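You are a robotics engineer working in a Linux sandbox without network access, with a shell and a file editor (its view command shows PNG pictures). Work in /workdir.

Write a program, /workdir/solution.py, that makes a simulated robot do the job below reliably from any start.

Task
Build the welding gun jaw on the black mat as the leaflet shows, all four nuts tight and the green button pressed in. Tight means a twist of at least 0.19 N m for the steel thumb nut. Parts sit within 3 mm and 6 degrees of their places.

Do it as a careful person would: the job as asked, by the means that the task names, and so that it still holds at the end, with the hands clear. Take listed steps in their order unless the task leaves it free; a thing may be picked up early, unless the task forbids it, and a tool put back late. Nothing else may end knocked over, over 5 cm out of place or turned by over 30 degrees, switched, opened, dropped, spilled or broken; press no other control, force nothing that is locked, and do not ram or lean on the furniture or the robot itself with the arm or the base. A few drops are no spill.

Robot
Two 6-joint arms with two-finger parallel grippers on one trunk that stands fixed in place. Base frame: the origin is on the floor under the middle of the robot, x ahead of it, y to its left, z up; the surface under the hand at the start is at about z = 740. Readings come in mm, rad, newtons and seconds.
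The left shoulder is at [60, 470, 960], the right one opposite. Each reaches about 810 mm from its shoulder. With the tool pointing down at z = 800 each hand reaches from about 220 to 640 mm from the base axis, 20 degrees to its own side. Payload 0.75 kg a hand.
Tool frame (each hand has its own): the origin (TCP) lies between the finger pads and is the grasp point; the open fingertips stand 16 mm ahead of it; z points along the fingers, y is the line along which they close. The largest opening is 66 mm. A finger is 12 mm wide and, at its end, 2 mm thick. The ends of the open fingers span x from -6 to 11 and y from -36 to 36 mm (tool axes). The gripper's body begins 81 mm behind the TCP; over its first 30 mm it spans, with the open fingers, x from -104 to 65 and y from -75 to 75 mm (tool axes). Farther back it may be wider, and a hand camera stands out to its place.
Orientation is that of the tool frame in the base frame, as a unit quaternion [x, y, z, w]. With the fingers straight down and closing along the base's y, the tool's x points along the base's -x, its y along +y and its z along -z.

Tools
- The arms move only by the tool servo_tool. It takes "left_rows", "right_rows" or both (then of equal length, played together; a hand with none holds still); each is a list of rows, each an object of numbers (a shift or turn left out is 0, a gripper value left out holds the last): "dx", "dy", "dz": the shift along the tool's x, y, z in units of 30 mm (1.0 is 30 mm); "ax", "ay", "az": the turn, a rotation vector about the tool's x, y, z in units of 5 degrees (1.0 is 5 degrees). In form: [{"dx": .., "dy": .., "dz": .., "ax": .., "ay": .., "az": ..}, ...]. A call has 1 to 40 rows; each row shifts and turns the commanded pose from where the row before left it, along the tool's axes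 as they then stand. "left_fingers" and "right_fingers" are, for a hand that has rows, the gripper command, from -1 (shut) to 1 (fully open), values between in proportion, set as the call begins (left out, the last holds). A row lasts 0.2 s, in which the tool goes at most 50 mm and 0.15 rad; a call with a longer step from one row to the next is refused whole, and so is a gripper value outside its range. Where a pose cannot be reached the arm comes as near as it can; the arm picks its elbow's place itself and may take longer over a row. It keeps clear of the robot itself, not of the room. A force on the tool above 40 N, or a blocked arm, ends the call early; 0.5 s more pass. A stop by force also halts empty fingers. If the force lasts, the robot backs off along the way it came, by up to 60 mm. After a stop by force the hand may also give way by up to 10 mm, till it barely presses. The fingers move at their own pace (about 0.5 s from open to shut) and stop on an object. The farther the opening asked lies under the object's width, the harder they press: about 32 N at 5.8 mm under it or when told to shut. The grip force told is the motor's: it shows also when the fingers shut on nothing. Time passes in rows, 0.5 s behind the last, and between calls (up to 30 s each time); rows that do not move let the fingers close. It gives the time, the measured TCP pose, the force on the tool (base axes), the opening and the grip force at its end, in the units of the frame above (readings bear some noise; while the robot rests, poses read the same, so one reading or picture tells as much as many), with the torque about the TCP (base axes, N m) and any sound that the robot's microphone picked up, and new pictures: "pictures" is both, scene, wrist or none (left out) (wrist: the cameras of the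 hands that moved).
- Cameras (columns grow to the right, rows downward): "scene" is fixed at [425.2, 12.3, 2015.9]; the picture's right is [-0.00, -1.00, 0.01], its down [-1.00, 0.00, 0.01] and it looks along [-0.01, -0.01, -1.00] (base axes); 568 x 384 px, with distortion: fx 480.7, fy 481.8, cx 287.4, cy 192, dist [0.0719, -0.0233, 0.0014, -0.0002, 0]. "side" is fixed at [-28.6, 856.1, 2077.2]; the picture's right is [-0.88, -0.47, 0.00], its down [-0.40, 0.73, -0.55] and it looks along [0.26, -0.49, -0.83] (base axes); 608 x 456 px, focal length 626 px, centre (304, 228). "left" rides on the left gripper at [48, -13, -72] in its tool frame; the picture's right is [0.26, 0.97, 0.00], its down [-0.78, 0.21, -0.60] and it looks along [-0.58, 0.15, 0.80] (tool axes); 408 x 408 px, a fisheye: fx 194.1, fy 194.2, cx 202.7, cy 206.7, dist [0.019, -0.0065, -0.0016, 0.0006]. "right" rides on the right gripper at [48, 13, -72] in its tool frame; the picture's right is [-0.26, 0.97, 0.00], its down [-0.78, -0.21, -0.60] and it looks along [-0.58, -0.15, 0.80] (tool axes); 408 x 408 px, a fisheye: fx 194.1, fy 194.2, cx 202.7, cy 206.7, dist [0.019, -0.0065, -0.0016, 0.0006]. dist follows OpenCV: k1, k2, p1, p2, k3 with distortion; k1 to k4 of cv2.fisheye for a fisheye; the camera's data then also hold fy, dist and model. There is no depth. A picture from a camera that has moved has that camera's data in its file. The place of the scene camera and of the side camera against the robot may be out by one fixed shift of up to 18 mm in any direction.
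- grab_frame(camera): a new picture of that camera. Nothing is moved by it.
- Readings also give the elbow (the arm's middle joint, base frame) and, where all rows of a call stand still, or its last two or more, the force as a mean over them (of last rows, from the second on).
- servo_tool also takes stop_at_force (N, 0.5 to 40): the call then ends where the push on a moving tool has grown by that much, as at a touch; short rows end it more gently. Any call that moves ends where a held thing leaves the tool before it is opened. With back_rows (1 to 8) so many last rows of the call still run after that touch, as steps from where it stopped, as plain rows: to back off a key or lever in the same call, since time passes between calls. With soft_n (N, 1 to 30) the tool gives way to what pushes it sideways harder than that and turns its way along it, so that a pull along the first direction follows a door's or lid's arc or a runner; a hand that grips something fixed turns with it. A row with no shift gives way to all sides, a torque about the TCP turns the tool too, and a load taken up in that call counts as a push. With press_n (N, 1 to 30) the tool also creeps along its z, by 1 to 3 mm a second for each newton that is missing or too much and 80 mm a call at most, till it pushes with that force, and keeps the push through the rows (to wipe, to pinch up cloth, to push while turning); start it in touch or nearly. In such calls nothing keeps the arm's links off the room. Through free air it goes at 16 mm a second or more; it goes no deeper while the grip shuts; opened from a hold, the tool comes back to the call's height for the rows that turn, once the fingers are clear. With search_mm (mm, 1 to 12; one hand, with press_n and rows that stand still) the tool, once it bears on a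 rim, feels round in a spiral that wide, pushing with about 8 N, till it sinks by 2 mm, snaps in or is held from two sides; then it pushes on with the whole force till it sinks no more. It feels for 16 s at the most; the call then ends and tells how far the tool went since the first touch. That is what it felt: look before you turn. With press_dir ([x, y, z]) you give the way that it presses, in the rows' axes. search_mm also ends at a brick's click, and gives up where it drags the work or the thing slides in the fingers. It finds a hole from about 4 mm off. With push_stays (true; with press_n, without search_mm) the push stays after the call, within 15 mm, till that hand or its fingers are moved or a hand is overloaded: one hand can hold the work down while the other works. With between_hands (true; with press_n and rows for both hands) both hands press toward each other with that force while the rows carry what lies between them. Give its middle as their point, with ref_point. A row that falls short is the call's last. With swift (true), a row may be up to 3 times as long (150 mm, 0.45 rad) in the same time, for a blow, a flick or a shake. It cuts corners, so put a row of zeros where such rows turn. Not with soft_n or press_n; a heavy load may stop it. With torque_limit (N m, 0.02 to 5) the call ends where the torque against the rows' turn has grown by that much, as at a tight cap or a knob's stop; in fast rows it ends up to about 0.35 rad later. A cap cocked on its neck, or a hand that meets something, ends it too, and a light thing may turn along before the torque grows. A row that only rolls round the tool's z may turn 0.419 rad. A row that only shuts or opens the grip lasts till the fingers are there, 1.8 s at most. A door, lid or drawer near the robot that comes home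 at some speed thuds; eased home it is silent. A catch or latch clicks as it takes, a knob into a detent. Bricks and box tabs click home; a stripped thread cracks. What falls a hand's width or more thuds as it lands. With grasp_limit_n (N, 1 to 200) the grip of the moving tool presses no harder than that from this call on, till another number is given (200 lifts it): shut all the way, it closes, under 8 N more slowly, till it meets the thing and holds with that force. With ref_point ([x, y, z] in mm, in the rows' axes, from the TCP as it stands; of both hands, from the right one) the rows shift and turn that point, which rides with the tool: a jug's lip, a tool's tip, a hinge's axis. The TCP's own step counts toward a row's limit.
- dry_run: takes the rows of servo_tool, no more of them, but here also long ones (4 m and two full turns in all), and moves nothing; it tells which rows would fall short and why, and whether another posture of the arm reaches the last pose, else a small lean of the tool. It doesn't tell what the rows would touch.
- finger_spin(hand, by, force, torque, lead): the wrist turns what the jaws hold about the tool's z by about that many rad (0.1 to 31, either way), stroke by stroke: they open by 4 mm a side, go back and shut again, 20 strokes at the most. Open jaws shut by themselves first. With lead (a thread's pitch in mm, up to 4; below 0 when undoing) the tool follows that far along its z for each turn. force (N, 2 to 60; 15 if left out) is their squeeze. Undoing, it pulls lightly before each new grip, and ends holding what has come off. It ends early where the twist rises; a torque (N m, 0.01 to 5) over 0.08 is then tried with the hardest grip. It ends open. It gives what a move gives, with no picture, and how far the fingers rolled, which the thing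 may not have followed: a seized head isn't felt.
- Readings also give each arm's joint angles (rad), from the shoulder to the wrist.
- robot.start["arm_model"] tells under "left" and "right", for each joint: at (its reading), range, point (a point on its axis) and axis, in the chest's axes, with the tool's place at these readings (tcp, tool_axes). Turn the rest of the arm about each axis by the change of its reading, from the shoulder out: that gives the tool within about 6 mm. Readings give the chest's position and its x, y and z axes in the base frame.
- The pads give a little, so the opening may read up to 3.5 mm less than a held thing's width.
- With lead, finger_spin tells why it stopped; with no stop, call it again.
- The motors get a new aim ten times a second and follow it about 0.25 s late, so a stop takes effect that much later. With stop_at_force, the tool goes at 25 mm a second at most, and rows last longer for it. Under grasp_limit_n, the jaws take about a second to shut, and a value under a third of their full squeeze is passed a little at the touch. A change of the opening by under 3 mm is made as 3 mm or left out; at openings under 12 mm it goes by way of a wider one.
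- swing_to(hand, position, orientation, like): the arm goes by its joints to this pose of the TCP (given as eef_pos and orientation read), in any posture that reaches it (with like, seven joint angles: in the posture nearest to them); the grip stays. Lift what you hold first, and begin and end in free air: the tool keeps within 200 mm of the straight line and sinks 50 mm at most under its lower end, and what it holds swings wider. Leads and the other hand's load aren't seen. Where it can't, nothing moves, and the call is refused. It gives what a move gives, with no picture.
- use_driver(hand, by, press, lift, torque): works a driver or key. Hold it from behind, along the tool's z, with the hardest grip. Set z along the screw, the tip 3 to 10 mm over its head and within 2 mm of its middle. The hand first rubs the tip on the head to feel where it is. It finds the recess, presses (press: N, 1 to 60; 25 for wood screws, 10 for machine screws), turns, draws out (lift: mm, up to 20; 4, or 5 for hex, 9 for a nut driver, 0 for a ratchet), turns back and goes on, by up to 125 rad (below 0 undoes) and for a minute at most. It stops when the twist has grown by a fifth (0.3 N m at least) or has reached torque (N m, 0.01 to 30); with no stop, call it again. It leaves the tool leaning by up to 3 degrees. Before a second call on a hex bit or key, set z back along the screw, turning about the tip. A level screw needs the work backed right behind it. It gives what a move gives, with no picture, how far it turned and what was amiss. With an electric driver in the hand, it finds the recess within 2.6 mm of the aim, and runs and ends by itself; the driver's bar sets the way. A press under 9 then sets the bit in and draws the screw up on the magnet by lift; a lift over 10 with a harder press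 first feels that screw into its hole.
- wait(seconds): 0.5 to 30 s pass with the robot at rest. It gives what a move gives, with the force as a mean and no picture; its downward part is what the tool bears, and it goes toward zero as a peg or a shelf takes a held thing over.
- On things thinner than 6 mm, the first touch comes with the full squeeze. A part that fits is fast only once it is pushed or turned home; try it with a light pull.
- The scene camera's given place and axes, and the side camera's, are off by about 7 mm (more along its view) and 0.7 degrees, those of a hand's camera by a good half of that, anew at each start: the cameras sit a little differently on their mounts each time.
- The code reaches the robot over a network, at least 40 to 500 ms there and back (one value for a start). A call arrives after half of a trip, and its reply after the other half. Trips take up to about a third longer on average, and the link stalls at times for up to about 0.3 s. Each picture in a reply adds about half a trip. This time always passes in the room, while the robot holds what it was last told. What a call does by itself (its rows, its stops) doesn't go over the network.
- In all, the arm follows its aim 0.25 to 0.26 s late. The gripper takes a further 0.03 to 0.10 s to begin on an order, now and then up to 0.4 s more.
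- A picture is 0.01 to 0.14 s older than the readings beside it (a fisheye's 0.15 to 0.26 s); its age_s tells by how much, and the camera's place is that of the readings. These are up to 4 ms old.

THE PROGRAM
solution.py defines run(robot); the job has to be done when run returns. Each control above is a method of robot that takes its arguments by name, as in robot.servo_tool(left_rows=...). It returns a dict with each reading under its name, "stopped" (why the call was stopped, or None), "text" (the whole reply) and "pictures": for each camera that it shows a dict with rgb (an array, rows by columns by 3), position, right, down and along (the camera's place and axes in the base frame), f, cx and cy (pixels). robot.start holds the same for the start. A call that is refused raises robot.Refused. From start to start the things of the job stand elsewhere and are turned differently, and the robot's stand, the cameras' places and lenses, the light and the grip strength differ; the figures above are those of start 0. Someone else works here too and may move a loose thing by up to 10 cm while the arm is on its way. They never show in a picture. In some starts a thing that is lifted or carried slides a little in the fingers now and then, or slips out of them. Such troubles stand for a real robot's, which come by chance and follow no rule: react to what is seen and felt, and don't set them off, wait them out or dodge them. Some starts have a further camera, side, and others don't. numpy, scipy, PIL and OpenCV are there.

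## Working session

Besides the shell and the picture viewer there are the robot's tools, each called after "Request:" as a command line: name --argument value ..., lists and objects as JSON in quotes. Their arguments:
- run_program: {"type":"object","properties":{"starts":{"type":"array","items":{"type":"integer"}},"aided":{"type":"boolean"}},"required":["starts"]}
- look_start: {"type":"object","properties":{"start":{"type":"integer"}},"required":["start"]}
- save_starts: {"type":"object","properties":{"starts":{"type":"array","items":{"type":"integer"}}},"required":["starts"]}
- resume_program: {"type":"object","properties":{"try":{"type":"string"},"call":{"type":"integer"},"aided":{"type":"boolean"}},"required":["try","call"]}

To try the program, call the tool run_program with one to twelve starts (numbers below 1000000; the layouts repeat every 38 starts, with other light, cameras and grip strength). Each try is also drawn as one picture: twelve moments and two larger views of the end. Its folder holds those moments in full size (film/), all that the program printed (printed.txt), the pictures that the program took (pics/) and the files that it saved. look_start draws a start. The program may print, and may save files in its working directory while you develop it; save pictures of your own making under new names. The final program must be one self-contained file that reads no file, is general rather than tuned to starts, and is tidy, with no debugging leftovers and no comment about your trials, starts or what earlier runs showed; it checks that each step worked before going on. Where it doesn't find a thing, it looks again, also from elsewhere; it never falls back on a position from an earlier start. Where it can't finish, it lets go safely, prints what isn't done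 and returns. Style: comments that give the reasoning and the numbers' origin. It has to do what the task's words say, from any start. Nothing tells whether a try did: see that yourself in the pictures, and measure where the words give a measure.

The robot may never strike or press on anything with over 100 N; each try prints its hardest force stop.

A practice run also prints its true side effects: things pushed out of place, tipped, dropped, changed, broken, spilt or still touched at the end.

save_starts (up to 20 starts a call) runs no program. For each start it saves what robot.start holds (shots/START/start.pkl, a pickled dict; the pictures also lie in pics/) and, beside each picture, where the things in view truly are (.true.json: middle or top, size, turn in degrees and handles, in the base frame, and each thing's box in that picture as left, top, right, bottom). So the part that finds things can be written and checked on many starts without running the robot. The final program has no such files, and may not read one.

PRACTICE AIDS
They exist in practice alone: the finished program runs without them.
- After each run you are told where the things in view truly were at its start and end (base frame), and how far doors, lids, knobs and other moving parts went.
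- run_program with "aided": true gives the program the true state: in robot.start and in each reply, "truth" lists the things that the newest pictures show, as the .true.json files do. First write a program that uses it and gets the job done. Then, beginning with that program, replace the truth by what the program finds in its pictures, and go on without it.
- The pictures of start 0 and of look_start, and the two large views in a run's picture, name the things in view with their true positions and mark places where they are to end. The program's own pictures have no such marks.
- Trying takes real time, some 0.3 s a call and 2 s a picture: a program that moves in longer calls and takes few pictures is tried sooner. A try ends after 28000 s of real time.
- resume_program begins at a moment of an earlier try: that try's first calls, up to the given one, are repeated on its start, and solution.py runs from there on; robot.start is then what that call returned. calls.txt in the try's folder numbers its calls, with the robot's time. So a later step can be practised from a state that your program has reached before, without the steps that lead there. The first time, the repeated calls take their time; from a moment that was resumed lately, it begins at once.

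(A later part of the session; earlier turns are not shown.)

```bash
cd /workdir; wc -l src/*; cat src/a_geometry.py src/b_camera.py src/c_parts.py
```

```text
   265 src/a_geometry.py
   155 src/b_camera.py
   116 src/c_parts.py
   224 src/d_belief.py
   297 src/e_arm.py
   122 src/f_eyes.py
   537 src/g_finder.py
   247 src/h_planner.py
   285 src/i_hands.py
   484 src/j_build.py
    12 src/k_main.py
  2744 total
import itertools

import cv2
import numpy as np
from scipy.spatial import ConvexHull

# ----------------------------------------------------------------------------------------------
# Rigid motions. Lengths are mm, angles rad, poses 4 x 4 matrices.
# ----------------------------------------------------------------------------------------------
X, Y, Z = np.eye(3)
DEG = np.pi / 180
TABLE = 740.0  # the bench top, from the task's description


def norm(v):
    return np.linalg.norm(v, axis=-1)


def unit(v):
    v = np.asarray(v, float)
    return v / (norm(v)[..., None] + 1e-12)


def wrap(angle):
    return (angle + np.pi) % (2 * np.pi) - np.pi


def rot(v):
    return cv2.Rodrigues(np.asarray(v, float))[0]


def rotvec(R):
    v = np.array([R[2, 1] - R[1, 2], R[0, 2] - R[2, 0], R[1, 0] - R[0, 1]]) / 2
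    s, c = norm(v), (np.trace(R[:3, :3]) - 1) / 2
    if s < 1e-6 and c < 0:
        return cv2.Rodrigues(np.ascontiguousarray(R[:3, :3]))[0].ravel()
    return v * (np.arctan2(s, c) / s if s > 1e-12 else 1.0)


def angle_between(a, b):
    return np.arctan2(norm(np.cross(a, b)), np.dot(a, b))


def turn_onto(a, b):
    """The least rotation that takes direction a onto b."""
    axis = np.cross(a, b)
    if norm(axis) < 1e-9:
        axis = np.cross(a, X if abs(unit(a)[0]) < 0.9 else Y)
    return rot(unit(axis) * angle_between(a, b))


def pose(p=(0, 0, 0), R=None):
    T = np.eye(4)
    T[:3, 3] = p
    if R is not None:
        T[:3, :3] = R
    return T


def flat_pose(x, y, z, yaw=0.0):
    return pose((x, y, z), rot(Z * yaw))


def inverse(T):
    return pose(-T[:3, :3].T @ T[:3, 3], T[:3, :3].T)


def apply(T, points):
    return np.asarray(points, float) @ T[:3, :3].T + T[:3, 3]


def shifted(T, by):
    return pose(T[:3, 3] + by, T[:3, :3])


def nudged(T, step):
    """T shifted by step[:3] and turned by step[3:] about its own origin, in the outer axes."""
    return pose(T[:3, 3] + step[:3], rot(step[3:]) @ T[:3, :3])


def gap(T, U):
    """The step for which nudged(T, step) is U."""
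    return np.r_[U[:3, 3] - T[:3, 3], rotvec(U[:3, :3] @ T[:3, :3].T)]


def heading(T):
    return np.arctan2(T[1, 0], T[0, 0])


def cross_matrix(v):
    return np.array([[0, -v[2], v[1]], [v[2], 0, -v[0]], [-v[1], v[0], 0.0]])


# ----------------------------------------------------------------------------------------------
# Shapes: unions of convex solids, with the lines that a camera sees of them.
# ----------------------------------------------------------------------------------------------
class Piece:
    """One convex solid or one mark on a face.

    planes: rows (n, d), inside where n.x <= d.   creases: rows (point, tangent, n1, n2) along the
    edges between two faces.   limbs: rows (axis point, axis, radius) of round walls, whose outline
    depends on the viewer.   skin: rows (point, normal) on the surface.
    """

    def __init__(self, paint, planes=None, creases=(), limbs=(), skin=(), bore=None):
        self.paint, self.planes, self.bore = paint, planes, bore
        self.creases = np.vstack(creases) if len(creases) else np.zeros((0, 12))
        self.limbs = np.vstack(limbs) if len(limbs) else np.zeros((0, 7))
        self.skin = np.vstack(skin) if len(skin) else np.zeros((0, 6))


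def columns(points, *others):
    return np.hstack([points] + [np.broadcast_to(o, (len(points), np.shape(o)[-1])) for o in others])


def along(a, b, step, least=1):
    n = max(least, int(norm(b - a) / step + 0.37))
    return a + (np.arange(n)[:, None] + 0.5) / n * (b - a)


def circle(axis, n):
    u = unit(np.cross(axis, Y if abs(axis[1]) < 0.9 else X))
    a = (np.arange(n)[:, None] + 0.5) * 2 * np.pi / n
    return np.cos(a) * u + np.sin(a) * np.cross(axis, u)


def prism(lower, upper, paint, step=4.0):
    """The solid between two level, convex, anticlockwise rings of corners."""
    lower, upper = np.array(lower, float), np.array(upper, float)
    sides = unit(np.cross(np.roll(lower, -1, 0) - lower, upper - lower))
    planes = np.vstack([np.c_[sides, (sides * lower).sum(1)], [*Z, upper[0, 2]], [*-Z, -lower[0, 2]]])
    creases, skin = [], []
    for i, side in enumerate(sides):
        j = (i + 1) % len(sides)
        for ring, face in ((lower, -Z), (upper, Z)):
            creases.append(columns(along(ring[i], ring[j], step), unit(ring[j] - ring[i]), side, face))
        creases.append(columns(along(lower[i], upper[i], step), unit(upper[i] - lower[i]), side, sides[i - 1]))
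        for a in along(lower[i], upper[i], 1.5 * step):
            b = lower[j] + (upper[j] - lower[j]) * (a[2] - lower[0, 2]) / (upper[0, 2] - lower[0, 2])
            skin.append(columns(along(a, b, 1.5 * step), side))
    for ring, face in ((lower, -Z), (upper, Z)):
        low, high = ring.min(0), ring.max(0)
        grid = (along(low * X, high * X, 1.5 * step)[:, None] + along(low * Y, high * Y, 1.5 * step)).reshape(-1, 3) + low * Z
        skin.append(columns(grid[(grid @ sides.T < planes[:-2, 3] - 1).all(1)], face))
    return Piece(paint, planes, creases, skin=skin)


def slab(outline, z0, z1, paint, step=4.0):
    return prism([(x, y, z0) for x, y in outline], [(x, y, z1) for x, y in outline], paint, step)


def rectangle(x0, x1, y0, y1, z):
    y0, y1 = sorted((y0, y1))
    return [(x0, y0, z), (x1, y0, z), (x1, y1, z), (x0, y1, z)]


def box(x0, x1, y0, y1, z0, z1, paint, step=4.0):
    return prism(rectangle(x0, x1, y0, y1, z0), rectangle(x0, x1, y0, y1, z1), paint, step)


def rod(a, b, radius, paint, rims=(True, True), step=2.5):
    a, b = np.array(a, float), np.array(b, float)
    axis = unit(b - a)
    sides = circle(axis, 10)
    planes = np.vstack([np.c_[sides, sides @ a + radius * np.cos(np.pi / 10)], [*axis, axis @ b], [*-axis, -axis @ a]])
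    out = circle(axis, max(12, int(2 * np.pi * radius / step + 0.37)))
    creases, skin = [], [columns(c + radius * sides, sides) for c in along(a, b, 2 * step)]
    for end, face, has_rim in ((a, -axis, rims[0]), (b, axis, rims[1])):
        if has_rim:
            creases.append(columns(end + radius * out, np.cross(axis, out), out, face))
            skin += [columns(end + share * radius * sides, face) for share in (0.3, 0.78)]
    return Piece(paint, planes, creases, [columns(along(a, b, step, 2), axis, [radius])], skin)


def post(x, y, z0, z1, diameter, paint, rims=(True, True)):
    return rod((x, y, z0), (x, y, z1), diameter / 2, paint, rims)


def tube(path, radius, paint):
    return [rod(a, b, radius, paint, (False, False), 4.0) for a, b in zip(path, path[1:])]


def hole(x, y, z0, z1, diameter, through=True):
    out = circle(Z, max(12, int(np.pi * diameter / 2.5 + 0.37)))
    faces = ((z1, Z), (z0, -Z)) if through else ((z1, Z),)
    creases = [columns((x, y, z) + diameter / 2 * out, np.cross(Z, out), n, n) for z, n in faces]
    return Piece("hole", creases=creases, bore=(x, y, z0, z1, diameter / 2))


def lump(points, paint):
    """The convex hull of some points, as an obstacle without lines of its own."""
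    faces = ConvexHull(points).equations * [1, 1, 1, -1]
    _, first = np.unique(np.round(faces, 4), axis=0, return_index=True)
    piece = Piece(paint, faces[first])
    piece.corners = np.array(points, float)
    return piece


class Shape:
    def __init__(self, *pieces):
        self.pieces = pieces
        self.bores = [p.bore for p in pieces if p.bore]
        self.creases = np.vstack([p.creases for p in pieces])
        self.limbs = np.vstack([p.limbs for p in pieces])
        self.crease_piece = np.concatenate([np.full(len(p.creases), i) for i, p in enumerate(pieces)])
        self.limb_piece = np.concatenate([np.full(len(p.limbs), i) for i, p in enumerate(pieces)])
        solids = [p.planes for p in pieces if p.planes is not None]
        most = max(map(len, solids))
        self.planes = np.array([np.vstack([s, np.repeat(s[:1], most - len(s), 0)]) for s in solids])
        skin = np.vstack([p.skin for p in pieces])
        paint = np.concatenate([np.full(len(p.skin), p.paint, object) for p in pieces])
        bare = self.depth(skin[:, :3] + 0.8 * skin[:, 3:]) > 0
        for x, y, _, _, radius in self.bores:
            bare &= norm(skin[:, :2] - (x, y)) > radius + 0.7
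        self.skin, self.paint = skin[bare], paint[bare]
        self.cloud = np.vstack([skin[:, :3], self.creases[:, :3]] + [getattr(p, "corners", np.zeros((0, 3))) for p in pieces])
        self.middle = (self.cloud.min(0) + self.cloud.max(0)) / 2
        self.radius = norm(self.cloud - self.middle).max()

    def depth(self, points):
        """Distance to the nearest solid, below zero inside (an underestimate off corners)."""
        heights = points @ self.planes[..., :3].reshape(-1, 3).T - self.planes[..., 3].ravel()
        return heights.reshape(len(points), *self.planes.shape[:2]).max(2).min(1)

    def sunk(self, points, depth):
        """Which points lie at least this deep in a solid (below zero: that near to one), and not in a hole."""
        inside = self.depth(points) < -depth
        for x, y, _, _, radius in self.bores:
            inside &= norm(points[:, :2] - (x, y)) > radius + depth
        return inside

    def hides(self, points, eye, margin=-0.35):
        """Which points lie behind or in a solid as seen from eye (all in the shape's frame)."""
        hidden = np.zeros(len(points), bool)
        sight = eye - points
        share = np.clip(((self.middle - points) * sight).sum(1) / (sight ** 2).sum(1), 0, 1)
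        near = norm(points + share[:, None] * sight - self.middle) < self.radius + abs(margin) + 1
        if near.any():
            normals, size = self.planes[..., :3].reshape(-1, 3).T, (near.sum(), *self.planes.shape[:2])
            room = (self.planes[..., 3].ravel() + margin - points[near] @ normals).reshape(size)
            rate = (sight[near] @ normals).reshape(size)
            share = room / np.where(np.abs(rate) < 1e-9, 1e-9, rate)
            enters = np.where(rate < -1e-9, share, 0).max(2)
            leaves = np.where(rate >= -1e-9, share, 1).min(2)
            hidden[near] = (np.maximum(enters, 0) < np.minimum(leaves, 1)).any(1)
        return hidden

    def lines(self, eye):
        """Points, tangents, outward directions, piece numbers and is-outline flags facing eye."""
        P, T, N1, N2 = np.split(self.creases, 4, 1)
        sight = unit(eye - P)
        front1, front2 = (sight * N1).sum(1) > 0.02, (sight * N2).sum(1) > 0.02
        C, A, r = self.limbs[:, :3], self.limbs[:, 3:6], self.limbs[:, 6:]
        towards = eye - C
        towards -= (towards * A).sum(1, keepdims=True) * A
        sine = np.minimum(r / (norm(towards)[:, None] + 1e-9), 1)
        forward, aside = unit(towards) * sine, np.cross(A, unit(towards)) * np.sqrt(1 - sine ** 2)
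        outside = sine[:, 0] < 0.9
        return dict(
            points=np.vstack([P, C + r * (forward + aside), C + r * (forward - aside)]),
            tangents=np.vstack([T, A, A]),
            outward=np.vstack([N1 + N2, forward + aside, forward - aside]),
            piece=np.r_[self.crease_piece, self.limb_piece, self.limb_piece],
            outline=np.r_[front1 != front2, outside, outside],
            facing=np.r_[front1 | front2, outside, outside])


# ----------------------------------------------------------------------------------------------
# Pictures
# ----------------------------------------------------------------------------------------------
def some(table, keep):
    return {name: column[keep] for name, column in table.items()}


def log_colours(rgb):
    logs = np.log(rgb.astype(np.float32) + 8)
    return logs @ np.array([[1, -1, 0], [0, -1, 1], [1 / 3] * 3], np.float32).T


def edge_field(tones, clarity):
    """Clarity times (cos, sin) of twice the edge's direction at each pixel, thinned to the edge's middle."""
    gx, gy = (cv2.Sobel(tones, cv2.CV_32F, dx, 1 - dx, ksize=3) / 8 for dx in (1, 0))
    xx, yy, xy = (gx * gx).sum(-1), (gy * gy).sum(-1), (gx * gy).sum(-1)
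    power = xx + yy + 1e-6
    weight = clarity(np.sqrt(power)) / cv2.dilate(power, np.ones((3, 3)))
    return np.stack([(xx - yy) * weight, 2 * xy * weight], -1).astype(np.float32)


def doubled(directions):
    x, y = np.moveaxis(directions, -1, 0)
    return np.stack([x * x - y * y, 2 * x * y], -1)


class View:
    """A picture with its lens and its pose T (columns: right, down, along)."""
    # Brightness and two colour differences; colour counts double, since shadows hardly change it.
    MIX = np.array([[0.33, 0.34, 0.33], [1.0, 0.0, -1.0], [-0.6, 1.2, -0.6]], np.float32)

    def __init__(self, picture):
        self.rgb = np.asarray(picture["rgb"])
        self.told = pose(picture["position"], self.nearest_rotation(picture))
        self.frame = None  # the filter's estimate of the pose, once there is one
        self.used = set()  # the things whose edges in this picture the filter has had
        self.focal = np.array([picture["f"], picture.get("fy", picture["f"])])
        self.centre = np.array([picture["cx"], picture["cy"]])
        self.fisheye = picture.get("model") == "fisheye"
        self.dist = np.asarray(picture.get("dist", np.zeros(5)), float)
        self.screens = []  # (shape, pose in the camera's frame, margin) of the camera's own gripper
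        self.tones = self.rgb.astype(np.float32) @ self.MIX.T
        # Most of a picture is even, so its usual slope is the grain that an edge has to stand out of.
        middle = cv2.blur(self.tones[40:200, 100:300], (3, 1))
        self.grain = float(np.percentile(norm(middle[2:] - middle[:-2]) / 2, 40))

    @staticmethod
    def nearest_rotation(picture):
        u, _, vt = np.linalg.svd(np.array([picture["right"], picture["down"], picture["along"]], float).T)
        return u @ vt

    @property
    def T(self):
        return self.told if self.frame is None else self.frame.T

    @property
    def eye(self):
        return self.T[:3, 3]

    def pixels(self, points):
        T = self.T
        q = (points - T[:3, 3]) @ T[:3, :3]
        k = self.dist
        if self.fisheye:
            r = np.hypot(q[..., 0], q[..., 1]) + 1e-9
            t = np.minimum(np.arctan2(r, q[..., 2]), 1.5)
            t2 = t * t
            xy = q[..., :2] * (t * (1 + t2 * (k[0] + t2 * (k[1] + t2 * (k[2] + t2 * k[3])))) / r)[..., None]
        else:
            x, y = (np.clip(q[..., i] / np.maximum(q[..., 2], 1), -1.2, 1.2) for i in (0, 1))
            r2 = x * x + y * y
            s = 1 + r2 * (k[0] + r2 * (k[1] + r2 * k[4]))
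            xy = np.stack([x * s + 2 * k[2] * x * y + k[3] * (r2 + 2 * x * x),
                           y * s + k[2] * (r2 + 2 * y * y) + 2 * k[3] * x * y], -1)
        return xy * self.focal + self.centre

    def rays(self, pixels):
        xy, k = (np.asarray(pixels, float) - self.centre) / self.focal, self.dist
        if self.fisheye:
            r = t = norm(xy) + 1e-9
            for _ in range(5):
                t2 = t * t
                t = r / (1 + t2 * (k[0] + t2 * (k[1] + t2 * (k[2] + t2 * k[3]))))
            q = np.concatenate([xy * (np.sin(t) / r)[..., None], np.cos(t)[..., None]], -1)
        else:
            bare = xy
            for _ in range(5):
                r2 = (bare ** 2).sum(-1, keepdims=True)
                bare = xy / (1 + r2 * (k[0] + r2 * (k[1] + r2 * k[4])))
            q = unit(np.concatenate([bare, np.ones_like(bare[..., :1])], -1))
        return q @ self.T[:3, :3].T

    def on_level(self, pixels, z):
        rays = self.rays(pixels)
        return self.eye + rays * ((z - self.eye[2]) / np.minimum(rays[..., 2], -0.02))[..., None]

    def inside(self, pixels, border=3):
        height, width = self.rgb.shape[:2]
        ok = ((pixels > border) & (pixels < (width - 1 - border, height - 1 - border))).all(-1)
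        if self.fisheye:  # the lens's image circle ends 62 degrees off its axis
            ok &= norm((pixels - self.centre) / self.focal) < 1.07 - border / self.focal[0]
        return ok

    def sees(self, points, others=()):
        """Which points are in the picture and not behind the gripper or one of others (shape, pose)."""
        ok = self.inside(self.pixels(points))
        screens = [(shape, self.T @ T, margin) for shape, T, margin in self.screens]
        for shape, T, margin in screens + [(shape, T, -0.35) for shape, T in others]:
            if ok.any():
                back = inverse(T)
                ok[ok] = ~shape.hides(apply(back, points[ok]), apply(back, self.eye), margin)
        return ok

    def lines_of(self, shape, T):
        """The lines of a shape at pose T that face this camera, in the base frame."""
        lines = shape.lines(apply(inverse(T), self.eye))
        lines.update(points=apply(T, lines["points"]), tangents=lines["tangents"] @ T[:3, :3].T, outward=lines["outward"] @ T[:3, :3].T)
        return some(lines, lines["facing"] & (norm(np.cross(lines["tangents"], unit(lines["points"] - self.eye))) > 0.2))

    def across(self, points, tangents):
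        """Pixels, their lines' normals in the picture, and px along that normal per mm of shift."""
        at = self.pixels(points)
        slopes = (self.pixels(points[:, None] + 0.05 * np.eye(3)) - at[:, None]) / 0.05
        run = unit(np.einsum("nij,ni->nj", slopes, tangents))
        normals = run[:, ::-1] * (1, -1)
        return at, normals, np.einsum("nij,nj->ni", slopes, normals)

    @staticmethod
    def sample(image, pixels):
        flat = pixels.reshape(-1, 2).astype(np.float32)
        count = len(flat)
        flat = np.vstack([flat, np.zeros((-count % 256 or 0, 2), np.float32)]).reshape(-1, 256, 2)
        if not count:
            return np.zeros(pixels.shape[:-1] + image.shape[2:], image.dtype)
        values = cv2.remap(image, flat, None, cv2.INTER_LINEAR, borderMode=cv2.BORDER_REPLICATE)
        return values.reshape(-1, *image.shape[2:])[:count].reshape(pixels.shape[:-1] + image.shape[2:])

    def edges_near(self, at, normals, reach, most=3):
        """Offsets (px) and clarity (0 to 1) of the clearest edges that cross each normal within reach."""
        steps = np.arange(-2 * int(reach) - 4, 2 * int(reach) + 5) / 2
        spots = at[:, None] + steps[:, None] * normals[:, None]
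        run = normals[:, None, ::-1] * (1, -1)
        profile = sum(self.sample(self.tones, spots + k * run) for k in (-1, 0, 1)) / 3
        slope = norm(profile[:, 3:] - profile[:, :-3]) / 1.5
        steps = (steps[3:] + steps[:-3]) / 2
        before, here, after = slope[:, :-2], slope[:, 1:-1], slope[:, 2:]
        peaks = np.where((here >= before) & (here > after), here, 0)
        exact = steps[1:-1] + 0.25 * (before - after) / np.minimum(before - 2 * here + after, -1e-6)
        order = np.argsort(-peaks, 1)[:, :most]
        return np.take_along_axis(exact, order, 1), self.clarity(np.take_along_axis(peaks, order, 1))

    def clarity(self, slope):
        return np.clip((slope - 1.0 - 1.8 * self.grain) / (7 + 2 * self.grain), 0, 1)


# ----------------------------------------------------------------------------------------------
# The parts, as measured in hand-camera pictures. Rounded edges make small parts look about 0.4 mm
# thinner than they are; the sizes here are the ones that a picture shows. A part's frame has its
# origin under its main hole; when built in, x points to the robot's right, y away from it, z up.
# ----------------------------------------------------------------------------------------------
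STUDS = dict(A=(0.0, 0.0), B=(95.0, 0.0), P=(120.0, 50.0), C=(-5.0, 100.0))
LEVER_HOLE, BUTTON_HOLE = (120.0, 100.0), (50.0, 95.0)
LONG, SHORT = 62.0, 57.0  # the tops of studs A and B, which take a washer under the nut, and of P and C
PLATE = [(-25, -16.6), (130, -16.6), (147.8, 1.2), (147.8, 66.6), (95.3, 119), (-10, 119), (-25, 104)]
TRAY_PEGS = [(-85 + 50 * k, 12) for k in range(3)] + [(-86, -38.5)] + [(-80 + 53 * k, -90) for k in range(4)]
TRAY_STANDS = [(-75, 75, 25), (0, 75, 25), (75, 75, 15), (75, 20, 15)]  # bars: middle and half length


class Kind:
    """A sort of thing. rests: the rotations in which it lies still on a level top.

    Turned parts have a profile of (z0, z1, diameter) steps; any turn about their z is as good as another.
    """

    def __init__(self, name, pieces, count=1, profile=None, grips=(), two_faced=False, rests=(np.eye(3),), mass=0.0):
        self.name, self.count, self.profile, self.grips, self.two_faced, self.mass = name, count, profile, grips, two_faced, mass
        self.shape = Shape(*pieces)
        self.rests = list(rests)
        self.height = self.shape.cloud[:, 2].max()

    def resting(self, R, x, y, level):
        """The pose with rotation R whose middle is over (x, y) and whose lowest point is on level."""
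        middle = R @ self.shape.middle
        return pose((x - middle[0], y - middle[1], level - (self.shape.cloud @ R[2]).min()), R)


def turned(name, count, profile, bore, paint, leans):
    """A turned part; leans are the angles of its axis from upright at which it rests."""
    widest = max(profile, key=lambda step: step[2])
    pieces = [post(0, 0, z0, z1, d, paint, (True, d == widest[2])) for z0, z1, d in profile]
    pieces += [hole(0, 0, 0, profile[-1][1], bore)] if bore else []
    return Kind(name, pieces, count, profile, two_faced=len(profile) == 1, rests=[rot(Y * a * DEG) for a in leans])


def copper(path, tip):
    """A bent copper tube at half the block's height, and the brass tip at its end."""
    path = [np.array([x, y, 9.0]) for x, y in path + [tip]]
    return tube(path[:-1], 7.8, "copper") + tube(path[-2:], 7.3, "brass")


def sheet_on_stand(width, height, lean):
    """A sheet that leans back from its lower edge; only its own four edges count as lines."""
    depth = height * np.sin(lean)
    wedge = prism(rectangle(-width / 2, width / 2, 0, depth + 30, 0),
                  rectangle(-width / 2, width / 2, depth, depth + 2, height * np.cos(lean)), "paper", 12)
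    wedge.creases = wedge.creases[wedge.creases[:, :3] @ wedge.planes[0, :3] > -0.1]
    return wedge


# Grips of the parts that are not turned: a point between the pads, the width there, the axis along which the
# pads close, and a cost. One that costs 1 or more is off the centre of mass, and only good for shifting the part.
BASE = Kind("base plate", [slab(PLATE, 0, 8, "blue")] + [post(*xy, 8, LONG if name in "AB" else SHORT, 7.4, "steel") for name, xy in STUDS.items()])
MAT = Kind("mat", [box(-175, 175, -90, 90, 0, 1.8, "black", 9)])
TRAY = Kind("tray", [box(-110, 110, -115, 115, 0, 17.6, "grey", 7), hole(-25, -38.4, 0, 17.6, 6.7, False),
                     hole(45, -38.4, 0, 17.6, 12.7, False)] + [post(x, y, 17.6, 23.3, 6.2, "grey", (False, True)) for x, y in TRAY_PEGS]
            + [box(x - 6, x + 6, y - half, y + half, 17.6, 25.8, "grey") for x, y, half in TRAY_STANDS])
RACK = Kind("rack", [box(x - 6, x + 6, -48, 48, 0, 12, "grey") for x in (-30, 30)] + [box(-24, 24, -3, 3, 0, 6, "grey")])
LEAFLET = Kind("leaflet", [sheet_on_stand(420, 297, 30 * DEG)])
STRIP = Kind("brown strip", [box(-65, 65, -14.9, 14.9, 0, 6, "brown"), hole(-47.5, 0, 0, 6, 14.2), hole(47.5, 0, 0, 6, 14.2)],
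             2, grips=[((x, 0, 3), 30, Y, abs(x) / 150) for x in (0, -12, 12)], two_faced=True)
STRAIGHT = Kind("straight arm", [box(-17.4, 135, -14.9, 14.9, 0, 17.6, "steel"), hole(0, 0, 0, 17.6, 13.8), hole(95, 0, 0, 17.6, 13.8)]
                + copper([(135, 0), (252, 0), (261, 4), (264, 13)], (264, 27)), grips=[((106, 0, 9), 30, Y, 0), ((80, 0, 9), 30, Y, 1), ((126, 0, 9), 30, Y, 1)], mass=0.42)
HOOKED = Kind("hooked arm", [slab([(-71, -16), (31, -16), (35, -12), (35, 12), (31, 16), (-71, 16), (-75, 12), (-75, -12)], 0, 17.6, "steel"),
                             hole(0, 0, 0, 17.6, 18.6), box(-11, 11, 15, 60, 0, 5.8, "steel"), hole(0, 50, 0, 5.8, 6.3)]
              + copper([(35, 0), (52, 2), (80, 28), (96, 35), (114, 37), (130, 31), (140, 20), (141, 8)], (141, -7)),
              grips=[((23, 0, 9), 32, Y, 0), ((0, 31, 3), 22, X, 1)], mass=0.4)
CYLINDER = Kind("air cylinder", [box(16, 26, -13.5, 13.5, 0, 27.4, "black", 3), box(26, 77, -12.3, 12.3, 1.4, 26, "steel", 3),
                                 box(77, 87.5, -13.5, 13.5, 0, 27.4, "black", 3), post(0, 0, 0, 11.5, 21.8, "black"), hole(0, 0, 0, 11.5, 9.6),
                                 post(125, 0, 12, 20, 17, "steel"), hole(125, 0, 12, 20, 8), rod((87.5, 0, 15), (117, 0, 15), 2.9, "steel", (False, False))],
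                grips=[((x, 0, 14), 25, Y, abs(x - 52) / 100) for x in (52, 44, 60)], rests=[rot(X * a * np.pi / 2) for a in (0, 1, -1, 2)], mass=0.12)
TOP = Kind("handle plate", [slab(PLATE, 0, 7.7, "blue"), box(31.4, 86.6, 39, 57.2, 7.7, 38.5, "black"), hole(*BUTTON_HOLE, 0, 7.7, 12.2)]
           + [hole(x, y, 0, 7.7, 8.6) for x, y in STUDS.values()], grips=[((59, 48, 23), 19, Y, 0), ((59, 48, 23), 55.5, X, 0.4)], mass=0.4)
WHITE_WASHER = turned("white washer", 2, [(0, 6, 48)], 18.4, "white", [0])
BROWN_WASHER = turned("brown washer", 2, [(0, 5, 24)], 9, "brown", [0])
BUSH = turned("brass bush", 1, [(0, 29.5, 17.5)], 8.6, "brass", [0, 90])
SLEEVE = turned("white sleeve", 2, [(0, 29.7, 12.7)], 8, "white", [0, 90])
SPACER = turned("black spacer", 1, [(0, 17.6, 17.5)], 9, "black", [0, 90])
NUT = turned("thumb nut", 4, [(0, 4.6, 17), (4.6, 15.4, 24.2)], 9, "steel", [0, 90, 180])
PIN = turned("link pin", 1, [(0, 14, 5.6), (14, 22.6, 13.6)], None, "steel", [0, 74, 90, 180])
BUTTON = turned("green button", 1, [(0, 6.8, 11.3), (6.8, 17, 19.6)], None, "green", [0, 90, 180])
SMALL = (BUSH, SLEEVE, SPACER, NUT, PIN, BUTTON, WHITE_WASHER, BROWN_WASHER)
MOVABLE = SMALL + (STRIP, STRAIGHT, HOOKED, CYLINDER, TOP)

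# The gripper in the tool frame, measured from its own camera and from the other hand's. The
# fingers (y from half the opening) taper to a tip 10 mm wide whose middle is at x = 3.4.
TIP_Z, PAD_X = 17.8, 3.4
FINGERS = {side: Shape(prism(rectangle(-22.1, 19.8, side * 5.6, side * 26.8, -40), rectangle(-1.5, 8.3, 0, side * 1.9, TIP_Z), "black", 2.5),
                       rod((16.7, side * 6, -48.5), (16.7, side * 25.7, -48.5), 10.7, "black"),
                       box(-29, 21, side * 5.6, side * 26, -75, -40, "black", 8)) for side in (1, -1)}
BODY = Shape(box(-23, 23, -47, 47, -81, -64, "black", 9), box(-23, 23, -75, 75, -111, -81, "black", 9),
             box(-25, 25, -25, 25, -215, -111, "black", 12), box(-108, -23, -24, 24, -138, -78, "black", 12))
LENS_BOX = Shape(box(-12, 12, -12, 12, -24, -1, "black", 6))
# The robot's own platform and its arms' feet in the base frame, as far out as dry_run keeps the hands from them.
PLATFORM = Shape(box(-300, 168, -610, 610, 770, 834, "black", 60), *(box(-50, 168, y - 175, y + 175, 834, 850, "black", 60) for y in (-470, 470)))

# How each paint looks beside the bench's wood: log(red / green), log(blue / green) and log brightness,
# less the wood's. Given are a face that looks up, a wall in the shade, and the scatter about them.
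PAINTS = dict(
    wood=((0, 0, 0.08), (0.03, -0.04, -0.45), (0.04, 0.06, 0.15)),
    black=((-0.18, 0.29, -0.75), (0, 0.05, -1.9), (0.08, 0.14, 0.22)),
    blue=((-0.45, 0.6, -0.2), (-0.65, 0.72, -1.5), (0.13, 0.1, 0.25)),
    brass=((0, -0.42, 0), (0.18, -0.85, -0.9), (0.1, 0.17, 0.3)),
    brown=((0.15, 0.13, -0.38), (0.2, 0.03, -1.1), (0.07, 0.08, 0.2)),
    copper=((0.29, -0.16, -0.1), (0.37, -0.24, -0.7), (0.09, 0.11, 0.3)),
    green=((-0.97, -0.29, -0.5), (-0.66, -0.46, -1.3), (0.25, 0.18, 0.3)),
    grey=((-0.22, 0.32, 0.08), (-0.12, 0.23, -0.9), (0.04, 0.06, 0.15)),
    steel=((-0.21, 0.3, 0.42), (-0.03, 0.08, -0.55), (0.06, 0.09, 0.25)),
    white=((-0.2, 0.28, 0.4), (-0.1, 0.19, -0.35), (0.05, 0.07, 0.2)),
    paper=((-0.12, 0.17, 0.1), (-0.3, 0.35, -0.7), (0.08, 0.09, 0.25)))
```

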